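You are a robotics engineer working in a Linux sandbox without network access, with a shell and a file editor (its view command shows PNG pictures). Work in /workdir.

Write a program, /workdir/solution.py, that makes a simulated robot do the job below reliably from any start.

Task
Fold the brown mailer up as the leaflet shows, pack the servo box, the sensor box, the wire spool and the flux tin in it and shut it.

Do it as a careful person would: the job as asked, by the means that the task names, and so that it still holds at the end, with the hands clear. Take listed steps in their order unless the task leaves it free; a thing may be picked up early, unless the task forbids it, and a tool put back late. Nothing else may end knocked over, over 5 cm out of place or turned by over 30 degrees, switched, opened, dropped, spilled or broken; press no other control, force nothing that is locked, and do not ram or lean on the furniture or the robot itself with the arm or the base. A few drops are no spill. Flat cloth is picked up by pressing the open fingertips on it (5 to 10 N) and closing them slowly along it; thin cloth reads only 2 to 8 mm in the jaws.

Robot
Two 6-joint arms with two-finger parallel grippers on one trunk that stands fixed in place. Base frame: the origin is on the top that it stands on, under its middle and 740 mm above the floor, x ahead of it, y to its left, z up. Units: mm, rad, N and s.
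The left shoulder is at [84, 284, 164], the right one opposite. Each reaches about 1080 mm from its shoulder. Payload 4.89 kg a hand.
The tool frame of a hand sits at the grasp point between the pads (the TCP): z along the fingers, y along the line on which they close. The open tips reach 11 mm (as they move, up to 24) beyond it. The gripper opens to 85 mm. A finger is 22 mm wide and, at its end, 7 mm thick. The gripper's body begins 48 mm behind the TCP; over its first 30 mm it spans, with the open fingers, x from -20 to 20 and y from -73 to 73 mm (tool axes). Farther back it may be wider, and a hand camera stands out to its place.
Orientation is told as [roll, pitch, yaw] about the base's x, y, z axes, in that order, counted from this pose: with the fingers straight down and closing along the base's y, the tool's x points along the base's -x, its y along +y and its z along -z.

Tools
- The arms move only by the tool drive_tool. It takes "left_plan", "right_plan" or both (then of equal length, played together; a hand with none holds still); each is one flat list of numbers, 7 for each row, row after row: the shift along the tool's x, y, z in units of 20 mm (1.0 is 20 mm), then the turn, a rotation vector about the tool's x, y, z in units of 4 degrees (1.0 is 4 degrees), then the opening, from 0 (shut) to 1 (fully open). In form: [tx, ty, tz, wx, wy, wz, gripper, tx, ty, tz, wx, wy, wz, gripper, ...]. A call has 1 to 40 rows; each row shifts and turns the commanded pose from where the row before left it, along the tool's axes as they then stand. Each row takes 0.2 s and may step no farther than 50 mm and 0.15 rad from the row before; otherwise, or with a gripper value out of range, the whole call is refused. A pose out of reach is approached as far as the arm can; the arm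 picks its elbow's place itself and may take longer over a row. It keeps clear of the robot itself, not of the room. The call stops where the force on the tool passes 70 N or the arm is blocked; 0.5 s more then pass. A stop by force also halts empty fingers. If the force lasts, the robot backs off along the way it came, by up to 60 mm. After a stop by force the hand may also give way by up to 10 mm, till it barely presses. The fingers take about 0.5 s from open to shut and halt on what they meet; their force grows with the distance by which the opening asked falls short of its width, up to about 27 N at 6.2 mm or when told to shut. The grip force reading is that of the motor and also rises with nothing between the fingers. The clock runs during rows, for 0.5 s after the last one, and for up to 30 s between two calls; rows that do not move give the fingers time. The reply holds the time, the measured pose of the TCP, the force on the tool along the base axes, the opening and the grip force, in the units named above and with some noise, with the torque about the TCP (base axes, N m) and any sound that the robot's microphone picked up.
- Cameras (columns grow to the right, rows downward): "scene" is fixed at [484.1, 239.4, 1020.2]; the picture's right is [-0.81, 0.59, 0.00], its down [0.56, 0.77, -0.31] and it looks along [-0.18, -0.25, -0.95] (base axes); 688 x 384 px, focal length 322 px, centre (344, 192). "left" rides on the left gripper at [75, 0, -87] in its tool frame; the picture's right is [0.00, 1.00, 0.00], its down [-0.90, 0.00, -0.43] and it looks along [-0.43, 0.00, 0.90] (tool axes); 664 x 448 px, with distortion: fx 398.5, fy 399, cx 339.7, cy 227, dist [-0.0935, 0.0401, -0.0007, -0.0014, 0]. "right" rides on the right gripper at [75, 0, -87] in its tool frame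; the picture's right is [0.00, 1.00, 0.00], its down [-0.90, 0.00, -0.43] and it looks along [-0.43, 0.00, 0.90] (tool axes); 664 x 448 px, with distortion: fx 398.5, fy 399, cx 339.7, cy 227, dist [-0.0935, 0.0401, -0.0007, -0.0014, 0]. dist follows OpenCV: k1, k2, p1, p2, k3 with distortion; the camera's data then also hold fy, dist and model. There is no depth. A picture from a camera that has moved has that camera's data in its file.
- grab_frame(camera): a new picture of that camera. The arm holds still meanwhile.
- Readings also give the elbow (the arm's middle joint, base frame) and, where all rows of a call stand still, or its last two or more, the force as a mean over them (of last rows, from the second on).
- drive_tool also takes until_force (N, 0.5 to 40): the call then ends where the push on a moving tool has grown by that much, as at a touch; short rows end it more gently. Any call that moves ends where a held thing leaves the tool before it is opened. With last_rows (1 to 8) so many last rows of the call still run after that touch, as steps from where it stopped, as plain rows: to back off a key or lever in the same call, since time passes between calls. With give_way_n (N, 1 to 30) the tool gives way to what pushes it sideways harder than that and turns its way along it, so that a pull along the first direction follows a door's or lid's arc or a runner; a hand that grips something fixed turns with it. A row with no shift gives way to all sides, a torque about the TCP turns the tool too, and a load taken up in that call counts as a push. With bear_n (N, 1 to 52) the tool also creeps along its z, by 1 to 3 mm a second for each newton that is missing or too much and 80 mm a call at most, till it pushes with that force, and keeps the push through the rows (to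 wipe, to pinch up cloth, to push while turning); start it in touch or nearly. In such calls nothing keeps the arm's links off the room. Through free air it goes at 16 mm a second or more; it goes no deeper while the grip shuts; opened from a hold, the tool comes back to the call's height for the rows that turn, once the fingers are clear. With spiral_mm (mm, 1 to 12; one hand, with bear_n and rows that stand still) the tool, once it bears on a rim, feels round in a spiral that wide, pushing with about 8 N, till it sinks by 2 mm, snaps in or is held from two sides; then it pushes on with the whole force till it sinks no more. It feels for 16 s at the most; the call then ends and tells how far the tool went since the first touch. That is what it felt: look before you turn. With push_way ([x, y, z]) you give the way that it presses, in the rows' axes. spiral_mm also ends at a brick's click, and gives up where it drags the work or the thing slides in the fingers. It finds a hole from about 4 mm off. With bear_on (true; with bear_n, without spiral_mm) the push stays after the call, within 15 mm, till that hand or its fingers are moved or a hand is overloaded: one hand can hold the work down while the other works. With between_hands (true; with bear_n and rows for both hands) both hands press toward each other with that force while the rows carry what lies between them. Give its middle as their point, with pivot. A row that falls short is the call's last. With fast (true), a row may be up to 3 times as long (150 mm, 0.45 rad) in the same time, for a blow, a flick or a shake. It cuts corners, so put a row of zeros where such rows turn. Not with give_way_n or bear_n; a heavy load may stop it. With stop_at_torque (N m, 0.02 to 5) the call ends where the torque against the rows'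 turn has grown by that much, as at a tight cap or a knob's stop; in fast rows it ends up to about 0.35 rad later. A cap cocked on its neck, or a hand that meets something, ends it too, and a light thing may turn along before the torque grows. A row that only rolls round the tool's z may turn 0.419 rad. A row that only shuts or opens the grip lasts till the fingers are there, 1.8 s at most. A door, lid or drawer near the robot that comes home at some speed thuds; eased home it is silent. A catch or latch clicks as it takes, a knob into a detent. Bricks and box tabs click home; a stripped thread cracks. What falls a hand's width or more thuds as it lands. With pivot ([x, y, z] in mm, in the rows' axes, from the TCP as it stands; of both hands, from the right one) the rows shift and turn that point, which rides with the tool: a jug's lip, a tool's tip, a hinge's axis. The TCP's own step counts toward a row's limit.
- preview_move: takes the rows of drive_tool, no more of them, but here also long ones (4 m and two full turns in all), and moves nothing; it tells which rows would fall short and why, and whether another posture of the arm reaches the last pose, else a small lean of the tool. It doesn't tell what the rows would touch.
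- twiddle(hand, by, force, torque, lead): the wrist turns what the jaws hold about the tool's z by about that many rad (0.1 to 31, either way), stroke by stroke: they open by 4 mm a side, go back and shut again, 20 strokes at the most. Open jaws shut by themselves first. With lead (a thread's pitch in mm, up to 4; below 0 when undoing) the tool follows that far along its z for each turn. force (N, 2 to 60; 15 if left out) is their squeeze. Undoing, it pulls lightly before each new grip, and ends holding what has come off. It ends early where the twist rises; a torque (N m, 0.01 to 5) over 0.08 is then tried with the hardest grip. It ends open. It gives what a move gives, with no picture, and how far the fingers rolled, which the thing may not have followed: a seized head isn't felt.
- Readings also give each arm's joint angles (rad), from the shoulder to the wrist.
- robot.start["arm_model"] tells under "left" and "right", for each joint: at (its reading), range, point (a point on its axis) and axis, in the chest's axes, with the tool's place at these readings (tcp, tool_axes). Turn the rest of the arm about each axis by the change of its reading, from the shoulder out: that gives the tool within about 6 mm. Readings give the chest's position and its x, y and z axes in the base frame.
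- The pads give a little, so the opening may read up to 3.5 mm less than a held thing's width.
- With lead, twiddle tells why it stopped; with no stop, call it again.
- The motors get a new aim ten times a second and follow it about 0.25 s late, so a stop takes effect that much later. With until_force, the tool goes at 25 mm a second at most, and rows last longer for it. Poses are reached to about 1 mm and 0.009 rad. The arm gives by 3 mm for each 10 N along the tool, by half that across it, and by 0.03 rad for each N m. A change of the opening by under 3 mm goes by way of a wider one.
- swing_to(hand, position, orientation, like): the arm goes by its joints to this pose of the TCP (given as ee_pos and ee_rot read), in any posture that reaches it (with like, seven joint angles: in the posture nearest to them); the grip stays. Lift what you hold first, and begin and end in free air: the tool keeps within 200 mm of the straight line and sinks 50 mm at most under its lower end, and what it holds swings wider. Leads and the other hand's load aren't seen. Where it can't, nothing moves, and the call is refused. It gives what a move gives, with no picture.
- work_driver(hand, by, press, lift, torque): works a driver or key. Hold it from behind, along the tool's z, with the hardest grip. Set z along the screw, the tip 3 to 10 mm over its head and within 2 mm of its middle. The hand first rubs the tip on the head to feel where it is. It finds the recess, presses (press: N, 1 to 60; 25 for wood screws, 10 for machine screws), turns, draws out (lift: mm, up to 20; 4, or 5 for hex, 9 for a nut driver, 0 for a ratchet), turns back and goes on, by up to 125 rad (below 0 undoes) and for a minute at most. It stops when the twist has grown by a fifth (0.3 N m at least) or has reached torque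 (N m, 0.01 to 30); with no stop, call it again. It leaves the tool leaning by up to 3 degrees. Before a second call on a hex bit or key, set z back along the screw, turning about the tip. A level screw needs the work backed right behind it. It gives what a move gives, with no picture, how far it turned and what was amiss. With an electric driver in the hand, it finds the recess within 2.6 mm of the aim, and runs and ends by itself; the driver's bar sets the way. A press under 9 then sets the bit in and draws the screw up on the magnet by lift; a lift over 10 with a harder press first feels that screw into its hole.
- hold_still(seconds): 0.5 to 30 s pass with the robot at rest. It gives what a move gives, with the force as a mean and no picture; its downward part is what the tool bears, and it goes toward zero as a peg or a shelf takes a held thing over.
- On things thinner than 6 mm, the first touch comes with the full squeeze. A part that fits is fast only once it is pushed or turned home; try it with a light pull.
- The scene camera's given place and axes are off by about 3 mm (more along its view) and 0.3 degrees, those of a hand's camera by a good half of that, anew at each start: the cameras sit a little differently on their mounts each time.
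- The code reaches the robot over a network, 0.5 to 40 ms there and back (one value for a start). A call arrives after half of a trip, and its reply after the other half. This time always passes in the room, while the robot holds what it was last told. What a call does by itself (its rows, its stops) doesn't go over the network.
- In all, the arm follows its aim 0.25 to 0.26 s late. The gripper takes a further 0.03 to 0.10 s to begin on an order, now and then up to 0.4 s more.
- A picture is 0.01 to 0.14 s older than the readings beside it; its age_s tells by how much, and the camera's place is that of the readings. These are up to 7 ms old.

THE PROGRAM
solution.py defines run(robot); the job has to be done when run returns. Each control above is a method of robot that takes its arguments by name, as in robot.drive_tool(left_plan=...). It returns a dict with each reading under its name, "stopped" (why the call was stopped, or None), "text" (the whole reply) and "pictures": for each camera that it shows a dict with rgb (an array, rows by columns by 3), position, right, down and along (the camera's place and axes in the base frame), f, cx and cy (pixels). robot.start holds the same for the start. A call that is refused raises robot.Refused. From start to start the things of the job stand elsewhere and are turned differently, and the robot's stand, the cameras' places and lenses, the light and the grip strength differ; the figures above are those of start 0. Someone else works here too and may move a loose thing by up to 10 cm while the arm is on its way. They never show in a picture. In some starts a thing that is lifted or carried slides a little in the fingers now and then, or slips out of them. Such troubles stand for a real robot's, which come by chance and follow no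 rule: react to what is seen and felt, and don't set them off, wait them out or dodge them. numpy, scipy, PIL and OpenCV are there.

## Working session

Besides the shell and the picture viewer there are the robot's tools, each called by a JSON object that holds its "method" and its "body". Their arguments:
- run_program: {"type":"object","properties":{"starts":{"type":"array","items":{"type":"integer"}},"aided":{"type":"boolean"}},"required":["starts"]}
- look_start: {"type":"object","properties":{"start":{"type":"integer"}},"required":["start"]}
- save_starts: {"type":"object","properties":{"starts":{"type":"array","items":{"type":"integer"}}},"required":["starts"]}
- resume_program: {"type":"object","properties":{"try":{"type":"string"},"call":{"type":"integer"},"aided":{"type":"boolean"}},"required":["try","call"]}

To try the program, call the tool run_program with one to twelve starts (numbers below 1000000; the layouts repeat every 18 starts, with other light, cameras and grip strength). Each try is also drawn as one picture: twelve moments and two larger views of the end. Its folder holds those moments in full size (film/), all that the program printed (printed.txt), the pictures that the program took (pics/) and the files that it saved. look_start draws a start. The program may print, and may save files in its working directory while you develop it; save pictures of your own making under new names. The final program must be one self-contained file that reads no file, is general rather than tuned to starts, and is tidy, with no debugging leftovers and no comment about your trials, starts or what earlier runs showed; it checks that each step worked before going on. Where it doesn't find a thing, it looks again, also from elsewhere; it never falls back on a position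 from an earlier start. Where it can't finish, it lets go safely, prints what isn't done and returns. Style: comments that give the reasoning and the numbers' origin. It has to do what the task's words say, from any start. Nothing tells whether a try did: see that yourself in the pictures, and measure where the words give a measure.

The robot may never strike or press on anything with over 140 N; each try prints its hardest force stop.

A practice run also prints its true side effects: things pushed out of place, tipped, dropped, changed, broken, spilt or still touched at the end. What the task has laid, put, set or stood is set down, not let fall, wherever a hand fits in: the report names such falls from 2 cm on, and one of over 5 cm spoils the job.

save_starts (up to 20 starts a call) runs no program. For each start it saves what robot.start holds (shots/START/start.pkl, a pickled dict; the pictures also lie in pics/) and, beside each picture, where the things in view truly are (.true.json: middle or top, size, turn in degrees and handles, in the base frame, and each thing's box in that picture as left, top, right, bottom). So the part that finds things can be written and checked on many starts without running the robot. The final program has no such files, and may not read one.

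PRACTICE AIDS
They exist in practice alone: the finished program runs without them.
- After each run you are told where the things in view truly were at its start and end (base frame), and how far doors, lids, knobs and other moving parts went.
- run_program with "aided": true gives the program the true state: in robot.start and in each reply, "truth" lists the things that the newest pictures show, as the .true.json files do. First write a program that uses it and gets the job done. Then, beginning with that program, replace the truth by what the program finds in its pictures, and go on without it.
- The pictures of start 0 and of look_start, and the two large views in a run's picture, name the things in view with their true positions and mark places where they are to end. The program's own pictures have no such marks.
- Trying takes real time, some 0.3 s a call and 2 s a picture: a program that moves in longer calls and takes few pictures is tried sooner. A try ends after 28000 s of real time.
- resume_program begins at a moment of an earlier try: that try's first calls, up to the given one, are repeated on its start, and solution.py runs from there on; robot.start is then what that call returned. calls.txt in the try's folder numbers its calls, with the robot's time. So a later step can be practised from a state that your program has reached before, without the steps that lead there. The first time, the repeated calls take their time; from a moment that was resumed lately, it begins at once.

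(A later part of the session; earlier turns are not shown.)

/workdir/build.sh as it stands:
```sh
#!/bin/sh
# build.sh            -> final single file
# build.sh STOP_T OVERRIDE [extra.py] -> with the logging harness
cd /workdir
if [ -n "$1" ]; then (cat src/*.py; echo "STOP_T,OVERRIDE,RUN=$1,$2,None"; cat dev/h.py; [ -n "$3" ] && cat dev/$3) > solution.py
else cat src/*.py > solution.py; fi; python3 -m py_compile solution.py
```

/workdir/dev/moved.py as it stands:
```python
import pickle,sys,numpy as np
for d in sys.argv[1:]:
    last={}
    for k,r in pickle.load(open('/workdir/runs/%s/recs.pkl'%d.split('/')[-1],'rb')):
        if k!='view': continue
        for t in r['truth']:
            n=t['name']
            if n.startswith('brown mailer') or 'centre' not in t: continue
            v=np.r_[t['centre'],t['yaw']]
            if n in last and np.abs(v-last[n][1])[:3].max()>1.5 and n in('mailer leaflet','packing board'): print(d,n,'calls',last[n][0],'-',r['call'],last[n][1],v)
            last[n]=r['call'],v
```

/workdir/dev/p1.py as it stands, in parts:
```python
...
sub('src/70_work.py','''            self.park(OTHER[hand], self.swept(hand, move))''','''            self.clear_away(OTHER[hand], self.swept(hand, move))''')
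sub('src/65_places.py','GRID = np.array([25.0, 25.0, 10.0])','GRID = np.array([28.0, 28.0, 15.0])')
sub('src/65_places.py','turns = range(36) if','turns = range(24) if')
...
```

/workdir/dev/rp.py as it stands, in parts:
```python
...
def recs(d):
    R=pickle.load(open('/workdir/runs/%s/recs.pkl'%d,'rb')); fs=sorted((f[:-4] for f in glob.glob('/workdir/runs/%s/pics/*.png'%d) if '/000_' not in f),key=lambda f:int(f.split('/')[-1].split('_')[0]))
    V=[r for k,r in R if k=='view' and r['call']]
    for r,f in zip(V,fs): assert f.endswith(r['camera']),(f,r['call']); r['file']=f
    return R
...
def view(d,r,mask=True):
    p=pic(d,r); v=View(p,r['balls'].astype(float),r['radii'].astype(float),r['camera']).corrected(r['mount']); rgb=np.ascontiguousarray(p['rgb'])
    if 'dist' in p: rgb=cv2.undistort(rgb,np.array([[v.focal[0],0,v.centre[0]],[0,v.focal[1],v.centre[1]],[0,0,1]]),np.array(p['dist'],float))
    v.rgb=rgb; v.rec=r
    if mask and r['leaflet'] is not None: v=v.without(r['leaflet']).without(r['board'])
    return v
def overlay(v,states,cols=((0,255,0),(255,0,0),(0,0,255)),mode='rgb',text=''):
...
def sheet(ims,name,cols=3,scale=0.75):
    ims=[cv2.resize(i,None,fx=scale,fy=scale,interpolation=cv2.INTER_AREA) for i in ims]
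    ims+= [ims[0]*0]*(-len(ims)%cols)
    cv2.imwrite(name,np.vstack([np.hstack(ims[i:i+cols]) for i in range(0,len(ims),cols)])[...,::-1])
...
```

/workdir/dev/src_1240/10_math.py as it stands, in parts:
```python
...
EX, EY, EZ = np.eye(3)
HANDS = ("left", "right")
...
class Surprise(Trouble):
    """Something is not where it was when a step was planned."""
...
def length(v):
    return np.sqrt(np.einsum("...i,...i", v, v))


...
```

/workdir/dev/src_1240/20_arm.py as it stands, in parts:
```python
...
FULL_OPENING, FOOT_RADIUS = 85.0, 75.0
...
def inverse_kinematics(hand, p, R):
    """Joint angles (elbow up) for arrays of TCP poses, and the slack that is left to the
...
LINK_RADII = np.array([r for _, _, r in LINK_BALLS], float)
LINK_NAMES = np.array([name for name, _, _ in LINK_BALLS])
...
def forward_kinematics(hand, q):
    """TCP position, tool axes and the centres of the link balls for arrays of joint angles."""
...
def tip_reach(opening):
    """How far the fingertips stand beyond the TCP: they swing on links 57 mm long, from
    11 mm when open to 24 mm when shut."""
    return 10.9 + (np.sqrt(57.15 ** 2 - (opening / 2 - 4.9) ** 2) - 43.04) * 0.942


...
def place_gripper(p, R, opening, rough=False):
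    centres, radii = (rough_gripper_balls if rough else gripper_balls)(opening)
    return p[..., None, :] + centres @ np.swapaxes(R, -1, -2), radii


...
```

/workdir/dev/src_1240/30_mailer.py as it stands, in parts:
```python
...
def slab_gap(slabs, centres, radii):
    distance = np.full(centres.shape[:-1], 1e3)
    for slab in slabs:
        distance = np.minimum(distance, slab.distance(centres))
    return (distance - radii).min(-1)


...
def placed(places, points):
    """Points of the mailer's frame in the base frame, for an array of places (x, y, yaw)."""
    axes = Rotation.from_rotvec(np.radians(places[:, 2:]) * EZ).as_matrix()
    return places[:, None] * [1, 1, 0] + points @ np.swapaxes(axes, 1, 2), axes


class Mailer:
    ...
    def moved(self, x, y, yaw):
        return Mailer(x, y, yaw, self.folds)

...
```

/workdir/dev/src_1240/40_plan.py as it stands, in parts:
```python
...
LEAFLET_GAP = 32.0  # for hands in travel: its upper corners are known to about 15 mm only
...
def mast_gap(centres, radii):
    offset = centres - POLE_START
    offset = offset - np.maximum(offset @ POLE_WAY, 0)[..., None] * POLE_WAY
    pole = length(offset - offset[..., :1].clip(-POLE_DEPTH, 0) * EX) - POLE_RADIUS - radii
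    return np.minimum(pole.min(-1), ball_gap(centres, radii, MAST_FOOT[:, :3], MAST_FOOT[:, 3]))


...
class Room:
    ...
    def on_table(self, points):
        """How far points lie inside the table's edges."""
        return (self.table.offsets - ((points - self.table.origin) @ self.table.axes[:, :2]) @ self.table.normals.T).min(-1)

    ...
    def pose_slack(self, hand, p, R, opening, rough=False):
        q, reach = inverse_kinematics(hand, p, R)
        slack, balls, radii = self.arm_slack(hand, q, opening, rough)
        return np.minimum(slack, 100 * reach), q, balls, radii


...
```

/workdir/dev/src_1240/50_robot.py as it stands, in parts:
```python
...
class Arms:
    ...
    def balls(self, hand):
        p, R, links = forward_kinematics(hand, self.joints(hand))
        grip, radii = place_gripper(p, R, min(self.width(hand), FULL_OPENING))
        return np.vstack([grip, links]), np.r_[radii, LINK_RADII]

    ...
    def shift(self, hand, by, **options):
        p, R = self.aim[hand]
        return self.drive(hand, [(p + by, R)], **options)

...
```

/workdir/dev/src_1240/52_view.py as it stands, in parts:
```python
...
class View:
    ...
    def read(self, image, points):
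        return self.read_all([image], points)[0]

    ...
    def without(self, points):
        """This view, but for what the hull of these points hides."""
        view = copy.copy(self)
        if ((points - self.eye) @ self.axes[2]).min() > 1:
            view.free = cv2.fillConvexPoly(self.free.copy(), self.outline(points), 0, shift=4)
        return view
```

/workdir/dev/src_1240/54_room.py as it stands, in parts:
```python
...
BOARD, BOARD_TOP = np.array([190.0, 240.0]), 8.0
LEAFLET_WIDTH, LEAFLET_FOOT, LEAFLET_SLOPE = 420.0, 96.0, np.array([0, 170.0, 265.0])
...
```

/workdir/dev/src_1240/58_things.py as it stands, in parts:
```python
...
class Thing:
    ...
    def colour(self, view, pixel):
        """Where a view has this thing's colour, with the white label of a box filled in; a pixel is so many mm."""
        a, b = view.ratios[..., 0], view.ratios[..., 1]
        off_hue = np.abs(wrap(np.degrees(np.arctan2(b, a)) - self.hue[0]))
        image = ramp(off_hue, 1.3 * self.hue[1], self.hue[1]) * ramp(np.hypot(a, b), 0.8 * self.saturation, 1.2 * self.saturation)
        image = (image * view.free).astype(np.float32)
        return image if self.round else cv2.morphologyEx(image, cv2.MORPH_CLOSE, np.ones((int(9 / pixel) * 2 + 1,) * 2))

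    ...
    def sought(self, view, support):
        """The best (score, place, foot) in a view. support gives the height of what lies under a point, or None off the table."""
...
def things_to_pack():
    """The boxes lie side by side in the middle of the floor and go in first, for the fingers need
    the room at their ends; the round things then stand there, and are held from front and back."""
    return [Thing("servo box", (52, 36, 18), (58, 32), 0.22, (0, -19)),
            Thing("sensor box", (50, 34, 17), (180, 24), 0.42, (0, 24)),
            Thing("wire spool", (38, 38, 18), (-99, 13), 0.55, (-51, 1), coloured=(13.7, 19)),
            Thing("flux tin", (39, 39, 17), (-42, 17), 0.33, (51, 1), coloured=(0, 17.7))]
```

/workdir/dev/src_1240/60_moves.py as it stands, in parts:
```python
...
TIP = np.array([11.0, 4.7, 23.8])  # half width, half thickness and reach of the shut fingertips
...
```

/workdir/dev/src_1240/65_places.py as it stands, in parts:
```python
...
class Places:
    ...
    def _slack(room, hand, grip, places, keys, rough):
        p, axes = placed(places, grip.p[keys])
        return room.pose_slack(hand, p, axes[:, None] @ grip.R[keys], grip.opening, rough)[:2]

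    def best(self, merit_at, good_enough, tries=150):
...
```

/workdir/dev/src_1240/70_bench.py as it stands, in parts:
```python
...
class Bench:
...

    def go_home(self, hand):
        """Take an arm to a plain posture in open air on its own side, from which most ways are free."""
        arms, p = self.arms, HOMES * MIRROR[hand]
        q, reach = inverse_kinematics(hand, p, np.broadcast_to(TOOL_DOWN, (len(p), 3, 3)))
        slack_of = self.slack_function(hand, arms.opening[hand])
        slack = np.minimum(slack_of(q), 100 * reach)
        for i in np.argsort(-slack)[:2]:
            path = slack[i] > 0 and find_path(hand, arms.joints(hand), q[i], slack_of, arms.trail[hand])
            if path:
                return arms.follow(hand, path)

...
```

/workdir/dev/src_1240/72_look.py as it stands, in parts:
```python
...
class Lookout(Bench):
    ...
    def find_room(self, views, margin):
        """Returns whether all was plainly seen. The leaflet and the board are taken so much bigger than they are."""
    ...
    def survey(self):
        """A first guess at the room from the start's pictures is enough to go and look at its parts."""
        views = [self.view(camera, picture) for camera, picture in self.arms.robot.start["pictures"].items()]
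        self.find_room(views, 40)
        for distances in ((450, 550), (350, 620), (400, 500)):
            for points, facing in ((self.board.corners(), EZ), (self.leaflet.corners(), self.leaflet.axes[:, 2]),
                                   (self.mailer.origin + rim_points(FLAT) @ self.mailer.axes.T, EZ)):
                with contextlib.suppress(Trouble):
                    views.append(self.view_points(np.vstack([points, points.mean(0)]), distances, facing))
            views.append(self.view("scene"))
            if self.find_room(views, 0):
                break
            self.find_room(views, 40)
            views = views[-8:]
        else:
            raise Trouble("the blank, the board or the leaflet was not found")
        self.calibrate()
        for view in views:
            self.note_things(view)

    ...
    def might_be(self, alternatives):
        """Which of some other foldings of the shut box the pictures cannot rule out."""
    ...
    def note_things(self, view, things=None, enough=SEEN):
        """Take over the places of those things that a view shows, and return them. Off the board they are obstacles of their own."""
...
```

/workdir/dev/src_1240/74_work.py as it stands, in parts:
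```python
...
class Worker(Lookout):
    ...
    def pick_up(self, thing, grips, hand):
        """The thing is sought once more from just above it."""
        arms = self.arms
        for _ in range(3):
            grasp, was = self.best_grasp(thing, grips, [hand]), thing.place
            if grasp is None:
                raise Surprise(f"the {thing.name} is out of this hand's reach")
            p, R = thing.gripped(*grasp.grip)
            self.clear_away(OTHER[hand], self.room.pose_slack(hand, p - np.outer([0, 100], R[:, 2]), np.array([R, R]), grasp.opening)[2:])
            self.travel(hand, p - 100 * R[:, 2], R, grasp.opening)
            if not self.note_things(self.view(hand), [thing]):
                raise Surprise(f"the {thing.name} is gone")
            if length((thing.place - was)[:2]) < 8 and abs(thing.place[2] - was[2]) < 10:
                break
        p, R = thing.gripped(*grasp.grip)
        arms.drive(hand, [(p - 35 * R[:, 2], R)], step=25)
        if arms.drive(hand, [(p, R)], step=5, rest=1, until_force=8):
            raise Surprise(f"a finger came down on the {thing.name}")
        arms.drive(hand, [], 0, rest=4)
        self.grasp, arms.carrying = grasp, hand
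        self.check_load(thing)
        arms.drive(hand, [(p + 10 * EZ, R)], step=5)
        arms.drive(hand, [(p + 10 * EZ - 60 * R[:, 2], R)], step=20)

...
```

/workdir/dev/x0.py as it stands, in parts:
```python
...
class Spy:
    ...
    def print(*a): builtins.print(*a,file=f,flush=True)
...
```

```bash
cd /workdir; python3 - <<'EOF'
from dev.sub import *
sub('src/72_look.py','''        self.find_room(views, 40)
        for distances in''','''        self.find_room(views, 40)
        for hand in HANDS:
            with contextlib.suppress(Trouble):
                self.rise_over_leaflet(hand)
        for distances in''')
sub('src/70_bench.py','''    def go_home(self, hand):''','''    def rise_over_leaflet(self, hand):
        """A hand may begin so close to the leaflet, even astride of its edge, that straight up is its only safe way."""
        lack = LEAFLET_SLOPE[2] + 2 * LEAFLET_GAP + tip_reach(FULL_OPENING) - self.arms.aim[hand][0][2]
        if lack > 0 and slab_gap([self.leaflet], *self.arms.balls(hand)) < 2 * LEAFLET_GAP:
            self.arms.shift(hand, lack * EZ, step=15)

    def go_home(self, hand):''')
sub('src/65_places.py','''        return room.pose_slack(hand, p, axes[:, None] @ grip.R[keys], grip.opening, rough)[:2]
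''','''        slack, q = room.pose_slack(hand, p, axes[:, None] @ grip.R[keys], grip.opening, rough)[:2]
        if not grip.clamps:  # a press on card that overhangs the table would tip the mailer off
            slack = np.minimum(slack, room.on_table(placed(places, grip.p[3:] + TIP[2] * grip.R[3, :, 2])[0]) - 45)
        return slack, q
''')
EOF
dev/rows.sh 051_start69 270 280 | cut -c1-200;  dev/rows.sh 051_start69 302 309 | cut -c1-200; grep -B8 -A8 "sensor box is gone" runs/051_start73/log.txt | cut -c1-200; grep -B3 -A6 "tin is gone" runs/051_start83/log.txt | cut -c1-200
```

```text
 #271 r t616 [ 37.8 -54.6  66.2] F [ 1.1 -0.1  0.3] w26.3  H [0.2 0.1 0.4] [0.3 1.4] -1   
 #272 r t617 [ 33.4 -54.3  50.7] F [ 0.1  0.5 -0.2] w26.3  H [-0.4  0.2 -0.2] [0.3 1.4] -1   
 #273 r t619 [ 33.4 -54.3  50.8] F [0.  0.4 0.1] w2.7 front=89 back=73 H [ 0.9 -0.3 -0.6] [0.4 2.4] 0   
 #274 l t624 [-155.2  131.6  220.8] F [ 0.3  0.7 -0.2] w0.0  H [-0.7  0.1  0. ] [0.4 2.4] 0   
[274 t624] (the left arm fell short)
 #275 r t625 [ 33.4 -54.4  50.7] F [ 0.1 -0.   0. ] w26.1 front=87 H [-1.   0.7 -0.8] [0.4 2.4] 0   
 #276 r t626 [ 37.5 -54.5  65.6] F [-0.7  0.6 -0.3] w26.1  H [-0.7  1.4  0. ] [0.4 2.4] 0   
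 #277 r t628 [ 58.6 -54.2 147.1] F [-0.2  0.   0.3] w26.1  H [ 0.2 -0.2  0.2] [0.4 2.4] 0   
 #278 r t632 [  5.8  94.8 320.2] F [-0.2  0.3 -0.1] w26.1  H [ 0.2 -0.6  1.4] [0.4 2.4] 0   
[279 t632]     look err [ 0.6 -0.2 -0.4]  
 #280 r t640 [-28.8 -54.7 152.4] F [-0.1 -1.2  0.4] w26.1  H [1.1 0.2 0.3] [-0.6  0.2] 0   
 #303 r t690 [ 48.6 -55.1  67. ] F [ 0.   0.2 -0.6] w25.8  H [ 1.3 -0.1  0. ] [-0.   0.9] 0   
 #304 r t691 [ 48.8 -56.2  52. ] F [-0.1 -0.1 -0.1] w25.8  H [0.2 0.7 0.3] [-0.   0.9] 0   
 #305 r t693 [ 48.7 -56.1  52. ] F [-0.1  0.1  0.1] w2.9 front=89 H [-0.3  0.8  0.2] [-0.   0.9] 0   
 #306 l t700 [-144.3   97.6  223.8] F [-1.  -0.4  0.4] w0.0  H [-0.9  0.2  0.4] [-0.   0.9] 0   
[306 t700] (the left arm fell short)
 #307 r t701 [ 48.7 -56.1  52. ] F [ 0.  -0.2  0.1] w25.8 front=87 H [-0.1 -0.4 -0.4] [-0.   0.9] 0   
 #308 r t702 [ 48.6 -56.   66.9] F [ 0.   0.3 -0.6] w25.8  H [-0.3  0.   0.5] [-0.   0.9] 0   
 #309 r t704 [ 47.6 -55.3 152.8] F [ 0.1 -0.1  0.5] w25.8  H [-0.1  0.   0. ] [-0.   0.9] 0   
[426 t885]     slide_in 2.0 [ 2.1  0.3 15.6]
[433 t896]     things 433 right serv [-0.2  0.3 -0.5  0. ] in box at [ -0.8 -17.7  12. ] 0
[433 t896] pack the sensor box
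[435 t898]     things 435 right sens [-0.3  0.2  0.5 -0.5] wire [-0.8 -0.5  0.   0. ] flux [-0.6 -0.2  0.  -0.5]
[437 t901]     things 437 right sens [-0.4 -0.1 -0.7 -0.5]
[448 t917]     things 448 right sens [-0.8 -0.3  0.3 -0.5]
[448 t917]   brought out [ 296.6 -478.8  120.3] [ 334.2 -471.3  147.3] ('right', (90, -15, 50), 70)
[450 t919]     things 450 right sens MISSED
[450 t919] (the sensor box is gone)
[452 t921]       judge [452] right match 0.93 stray 0.00 sig [0.9 0.9 0.5] [] 0.0s
[452 t921]     look err [ 0.4  1.7 -0.3]  
[454 t923]     things 454 right sens [-0.9  0.6  1.5 -0.5] wire [-1.7 -0.9  0.   0. ] flux [-0.7  0.7  0.  -0.5]
[456 t926]     things 456 right sens MISSED
[456 t926] (the sensor box is gone)
[461 t937]       judge [461] right match 0.94 stray 0.00 sig [0.9 0.9 0.5] [] 0.0s
[461 t937]     look err [ 0.4  1.7 -0.4]  
[463 t939]     things 463 right sens [-1.2  1.1  1.5 -0.5] wire [-1.8 -0.6  0.   0. ] flux [-1.4  0.2  0.  -0.5]
[463 t939]   slide left clamp [ 346.6 -188.1  139.6] [ 290.6 -160.1  289.6] 11
[466 t948]     glance m1.00 s0.00 moved [-0.6  2.5  0.3] err [ 2.5  0.2 -0.1]  
[478 t969]     things 478 right sens [-0.6 -0.1  1.5 -0.5]
[485 t979]     glance m0.97 s0.00 moved [-1.6 -0.3  0. ] err [-0.3 -2.  -0.4]  
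[485 t979]     slide_in 1.5 [ 1.1 -0.2 17.7]
[464 t965]     things 464 left wire [-0.   0.5  0.   0. ] in box at [-51.5  -0.8  12. ] 46
[464 t965] pack the flux tin
[466 t970]     things 466 left flux MISSED
[466 t970] (the flux tin is gone)
[468 t973]       judge [468] right match 0.83 stray 0.03 sig [0.8 0.9 0.5] [] 0.0s
[468 t973]     look err [0.5 0.4 0.4] lid=-25(-6) tuck=24(+15) BAD
[470 t978]     things 470 left flux [-0.3 -1.3  0.  -0.5]
[473 t983]     things 473 left flux [ 0.  -0.7  0.  -0.5]
[480 t997]     glance m0.92 s0.00 moved [-0.6  0.1 -0. ] err [ 0.6 -0.2  0.3] lid=-25(-7) tuck=24(+15) BAD
[480 t997]     slide_in 2.5 [ 1.2 -0.4 21.3]
```

```bash
cd /workdir; cat src/58_things.py; python3 - <<'EOF'
exec(open('/workdir/dev/rp.py').read())
d='051_start69'; V={r['call']:r for k,r in recs(d) if k=='view'}
print([c for c in V if 260<c<312])
names=np.r_[['g%d'%i for i in range(33)],LINK_NAMES]
for cl,cr in ((279,270),(311,302)):
    L=V[cl]['balls'][:62].astype(float); rl=V[cl]['radii'][:62]; p,R=V[cr]['pose']
    q=inverse_kinematics('right',p+100*R[:,2],R)[0]; p,R,li=forward_kinematics('right',q); g,gr=place_gripper(p,R,3.); Rb=np.vstack([g,li]); rr=np.r_[gr,LINK_RADII]
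    G=length(L[:,None]-Rb)-rl[:,None]-rr; i,j=np.unravel_index(G.argmin(),G.shape); print(G.min(),names[i],names[j],L[i],Rb[j],'mast',mast_gap(L,rl))
    print({n:L[names==n].round().tolist() for n in ('shoulder','elbow','wrist1','wrist2')})
ims=[]
for d,c in (('051_start73',450),('051_start73',456),('051_start73',448),('051_start83',466)):
    r=[r for k,r in recs(d) if k=='view' and r['call']==c][0]; ims.append(overlay(view(d,r,False),[],text=str(c)))
sheet(ims,'/tmp/a.png',2)
EOF
```

```text
# ---------------------------------------------------------------------------- the things to pack
def ring(radius, z, count=20):
    return np.array([radius * heading(angle) + z * EZ for angle in np.arange(count) * 360 / count])


def frame(half_x, half_y, z):
    corners = np.array(rectangle(-half_x, half_x, -half_y, half_y))
    points = np.linspace(corners, np.roll(corners, -1, 0), 6, endpoint=False).reshape(-1, 2)
    return np.column_stack([points, np.full(len(points), z)])


class Thing:
    """A small box or a round thing, known by its colour: a hue and a least saturation in the plane of a
    View's two ratios. Its marks are rings of points that have to show that colour, or must not."""

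    def __init__(self, name, size, hue, saturation, spot, coloured=None):
        self.name, self.size, self.hue, self.saturation, self.spot = name, np.array(size, float), hue, saturation, spot
        self.round, self.width, self.height = coloured is not None, size[0], size[2]
        self.place, self.foot, self.packed = None, BOARD_TOP, False
        if self.round:  # only a ring of the top, between two radii, has the colour
            inner, outer = coloured
            marks = [(ring(outer - 1.5, self.height), 1), (ring(outer + 1.5, self.height), -1)]
            marks += [(ring(inner + 1.5, self.height), 1), (ring(inner - 1.5, self.height), -1)] * (inner > 0)
        else:
            marks = [(frame(*(self.size[:2] / 2 - 1.5 * sign), z), sign) for sign in SIDES for z in (0, self.height)]
        self.marks = np.vstack([points for points, _ in marks])
        self.signs = np.concatenate([np.full(len(points), sign) for points, sign in marks])

    def slab(self):
        outline = ring(self.width / 2, 0, 12)[:, :2] if self.round else centred(self.size)
        return Slab([*self.place[:2], self.foot + self.height / 2], turn(EZ, self.place[2]), outline, self.height / 2)

    def grips(self, leans=(0,)):
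        """Ways to grip this thing, as (the camera's heading from the thing's own, lean toward it, width).
        Only an upright grip over a box's length is of use in the mailer."""
        sides = [(camera, self.width) for camera in (range(0, 360, 20) if self.round else (90, -90))]
        sides += [(camera, self.size[1]) for camera in (0, 180) if any(leans) and not self.round]
        return [(camera, lean, width) for camera, width in sides for lean in leans]

    def gripped(self, camera, lean, width):
        """The tool's pose for a grip. Leaning pads reach past the middle, so that their lowest corners are there."""
        side = self.place[2] + camera
        R = tool_axes(side, lean, side)
        tips = np.r_[self.place[:2], self.foot + GRIP_HEIGHT + TIP[0] * abs(R[2, 0])] - 0.7 * TIP[0] * np.sign(lean) * heading(side)
        return tips - tip_reach(width) * R[:, 2], R

    def colour(self, view, pixel):
        """Where a view has this thing's colour, with the white label of a box filled in; a pixel is so many mm."""
        a, b = view.ratios[..., 0], view.ratios[..., 1]
        off_hue = np.abs(wrap(np.degrees(np.arctan2(b, a)) - self.hue[0]))
        image = ramp(off_hue, 1.3 * self.hue[1], self.hue[1]) * ramp(np.hypot(a, b), 0.8 * self.saturation, 1.2 * self.saturation)
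        image = (image * view.free).astype(np.float32)
        return image if self.round else cv2.morphologyEx(image, cv2.MORPH_CLOSE, np.ones((int(9 / pixel) * 2 + 1,) * 2))

    def scores(self, view, image, points):
        """For arrays of marks: the share of the coloured ones that show the colour, less that of the others."""
        values, free = view.read_all([image, view.free], points)
        shares = [(values * free)[..., side].sum(-1) / np.maximum(free[..., side].sum(-1), 0.6 * side.sum())
                  for side in (self.signs > 0, self.signs < 0)]
        return shares[0] - shares[1]

    def sought(self, view, support):
        """The best (score, place, foot) in a view. support gives the height of what lies under a point, or None off the table."""
        def on_plane(pixel, z):
            ray = (pixel - view.centre) / view.focal @ view.axes[:2] + view.axes[2]
            return view.eye + ray * (z - view.eye[2]) / min(ray[2], -0.05)

        pixel = length(on_plane(view.centre, self.height) - view.eye) / view.focal[0]
        image, best = self.colour(view, pixel), (0.0, None, None)
        _, _, sizes, middles = cv2.connectedComponentsWithStats((image > 0.5).astype(np.uint8))
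        blobs = [i for i in np.argsort(-sizes[:, 4]) if i and sizes[i, 4] * pixel ** 2 > 80]
        for middle in middles[blobs[:5]]:
            foot = support(on_plane(middle, self.height + CARD))
            if foot is None:
                continue
            start = on_plane(middle, foot + self.height * (1 if self.round else 0.6))[:2]
            places = [np.r_[start, yaw] for yaw in ([0] if self.round else range(0, 180, 45))]
            for blur in (3.0, 0.8):
                soft = cv2.GaussianBlur(image, (0, 0), max(blur / pixel, 0.5))
                score, place = max((climb(lambda p: self.scores(view, soft, placed(p, self.marks)[0] + foot * EZ), place,
                                          blur * np.array([1, 1, 0 if self.round else 3]), 2)[::-1] for place in places),
                                   key=lambda found: found[0])
                places = [place]
            best = max(best, (score, place, foot), key=lambda found: found[0])
        return best

    def slide_in(self, view, p, R):
        """How far this thing lies off the middle of the fingers that hold it, along the tool's x."""
        image, slides = self.colour(view, 0.3), np.arange(-14, 14.1, 0.5)
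        marks = p + (tip_reach(self.width) + GRIP_HEIGHT) * R[:, 2] + self.marks @ np.array([R[:, 1], R[:, 0], -R[:, 2]])
        scores = self.scores(view, cv2.GaussianBlur(image, (0, 0), 3), marks + slides[:, None, None] * R[:, 0])
        return slides[np.argmax(scores - 0.005 * np.abs(slides))]


def things_to_pack():
    """The boxes lie side by side in the middle of the floor and go in first, for the fingers need
    the room at their ends; the round things then stand there, and are held from front and back."""
    return [Thing("servo box", (52, 36, 18), (58, 32), 0.22, (0, -19)),
            Thing("sensor box", (50, 34, 17), (180, 24), 0.42, (0, 24)),
            Thing("wire spool", (38, 38, 18), (-99, 13), 0.55, (-51, 1), coloured=(13.7, 19)),
            Thing("flux tin", (39, 39, 17), (-42, 17), 0.33, (51, 1), coloured=(0, 17.7))]
[269, 279, 282, 288, 296, 301, 311]Traceback (most recent call last):
  File "<stdin>", line 6, in <module>
KeyError: 270
```

View /tmp/a.png

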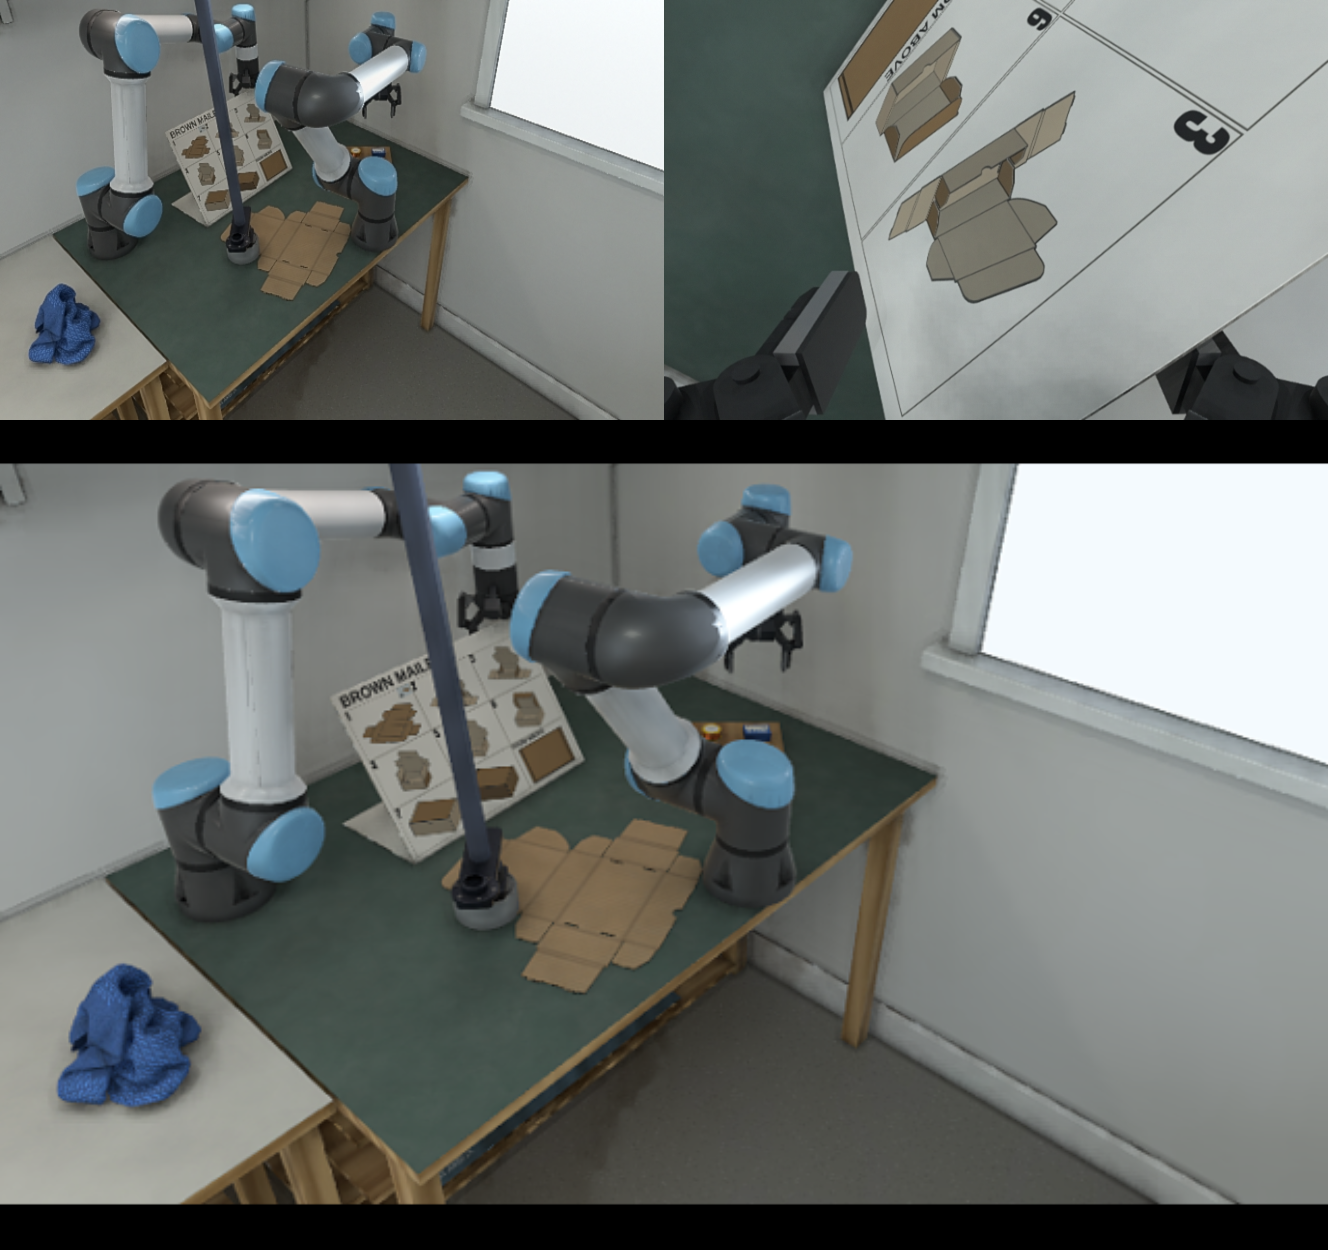

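```bash
cd /workdir; python3 - <<'EOF'
exec(open('/workdir/dev/rp.py').read())
d='051_start69'; V={r['call']:r for k,r in recs(d) if k=='view'}
names=np.r_[['g%d'%i for i in range(33)],LINK_NAMES]
for cl,cr in ((279,269),(311,301)):
    L=V[cl]['balls'][:62].astype(float); rl=V[cl]['radii'][:62]; p,R=V[cr]['pose']
    q=inverse_kinematics('right',p+100*R[:,2],R)[0]; p,R,li=forward_kinematics('right',q); g,gr=place_gripper(p,R,3.); Rb=np.vstack([g,li]); rr=np.r_[gr,LINK_RADII]
    G=length(L[:,None]-Rb)-rl[:,None]-rr; i,j=np.unravel_index(G.argmin(),G.shape); print(G.min(),names[i],names[j],L[i],Rb[j],'mast',mast_gap(L,rl))
    print({n:L[names==n].round().tolist() for n in ('shoulder','elbow','wrist1','wrist2')})
ims=[]
for d,c,t in (('051_start73',450,1),('051_start73',456,1),('051_start73',448,1),('051_start83',466,3)):
    r=[r for k,r in recs(d) if k=='view' and r['call']==c][0]; v=view(d,r,False); ims.append(overlay(v,[],text=str(c)))
    th=things_to_pack()[t]; print(th.sought(v.without(r['leaflet']),lambda p:8.),[(x['centre'],x['yaw']) for x in r['truth'] if x['name']==th.name])
    ims.append(np.dstack([(255*th.colour(v,.45)).astype('u1')]*3))
sheet(ims,'/tmp/b.png',4,.5)
EOF
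```

```text
26.715736218076927 flange elbow [ 329.5 -176.2  469. ] [ 251.2 -280.5  544.5] mast 157.32811081752243
{'shoulder': [[5.0, 379.0, 164.0], [-57.0, 334.0, 164.0]], 'elbow': [[43.0, 204.0, 556.0], [93.0, 242.0, 556.0], [141.0, 277.0, 556.0]], 'wrist1': [[378.0, -17.0, 450.0], [330.0, -53.0, 450.0], [274.0, -94.0, 450.0]], 'wrist2': [[259.0, -74.0, 449.0], [297.0, -126.0, 452.0], [333.0, -174.0, 455.0]]}
27.8006306434078 flange elbow [ 326.1 -210.4  466. ] [ 227.5 -282.5  556.2] mast 143.5549367257765
{'shoulder': [[3.0, 381.0, 164.0], [-59.0, 338.0, 164.0]], 'elbow': [[52.0, 182.0, 543.0], [104.0, 217.0, 543.0], [152.0, 251.0, 543.0]], 'wrist1': [[381.0, -53.0, 445.0], [332.0, -87.0, 445.0], [274.0, -126.0, 445.0]], 'wrist2': [[260.0, -106.0, 443.0], [297.0, -159.0, 448.0], [331.0, -208.0, 452.0]]}
(np.float64(0.4060943126678466), array([ 334.6, -471.3,  147.3]), 8.0) [([335.0, -471.0, 17.0], 147.0)]
(np.float64(0.3942497173945109), array([ 334.8, -471.1,  147.3]), 8.0) [([335.0, -471.0, 17.0], 147.0)]
(np.float64(0.584410548210144), array([ 334.2, -471.3,  147.3]), 8.0) [([335.0, -471.0, 17.0], 147.0)]
(0.0, None, None) [([284.0, -377.0, 17.0], -174.0)]
```

View /tmp/b.png

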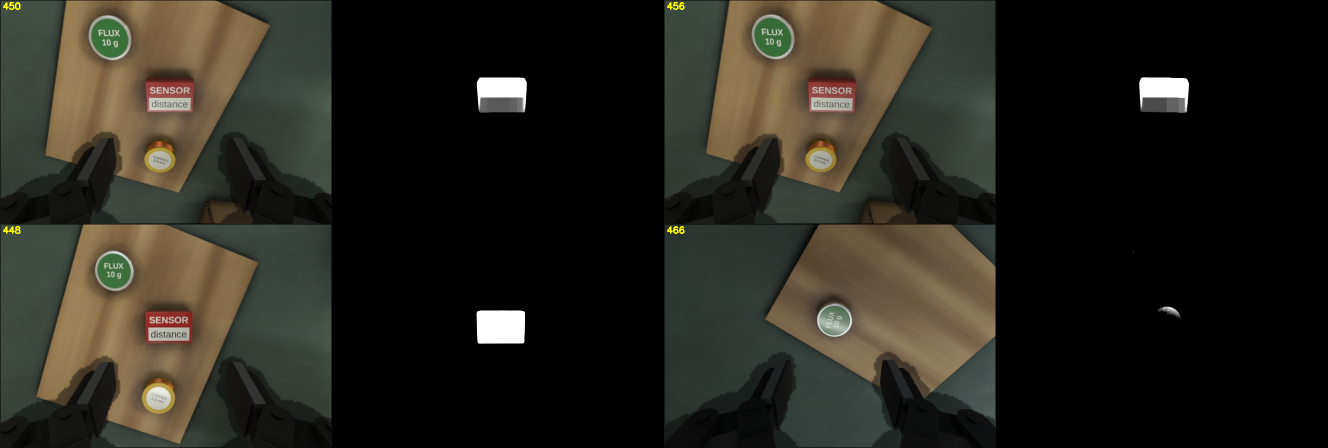

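```bash
cd /workdir; python3 - <<'EOF'
from dev.sub import *
sub('src/74_work.py','''            if not self.note_things(self.view(hand), [thing]):
                raise Surprise(f"the {thing.name} is gone")
''','''            # A thing that was missed at a place and then found there after all is only washed out by glare.
            if not self.note_things(self.view(hand), [thing]) and length(thing.missed_at - was[:2]) > 6:
                thing.missed_at = was[:2]
                raise Surprise(f"the {thing.name} does not show where it was")
''')
sub('src/58_things.py','''        self.place, self.foot, self.packed = None, BOARD_TOP, False
''','''        self.place, self.foot, self.packed, self.missed_at = None, BOARD_TOP, False, np.full(2, np.inf)
''')
EOF
cat > dev/rep.sh <<'EOF'
#!/bin/sh
cd /workdir; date; for d in runs/$1_*; do echo == $d; grep "\] (\|FAILED\|CRASH\|END\|Not \|FINAL\|might_be.*True\|PREVIEW\|is folded" $d/log.txt | cut -c1-250; echo BAD $(grep -c BAD $d/log.txt) $(grep -m1 BAD $d/log.txt | cut -c1-150); grep "^\[[0-9]* t[0-9]*\] [a-z]" $d/log.txt | cut -d' ' -f3- | sort | uniq -c | grep -v "^ *1 "; python3 dev/moved.py $d; done
EOF
chmod +x dev/rep.sh; ./build.sh 4000 0
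```

```text
(no output)
```

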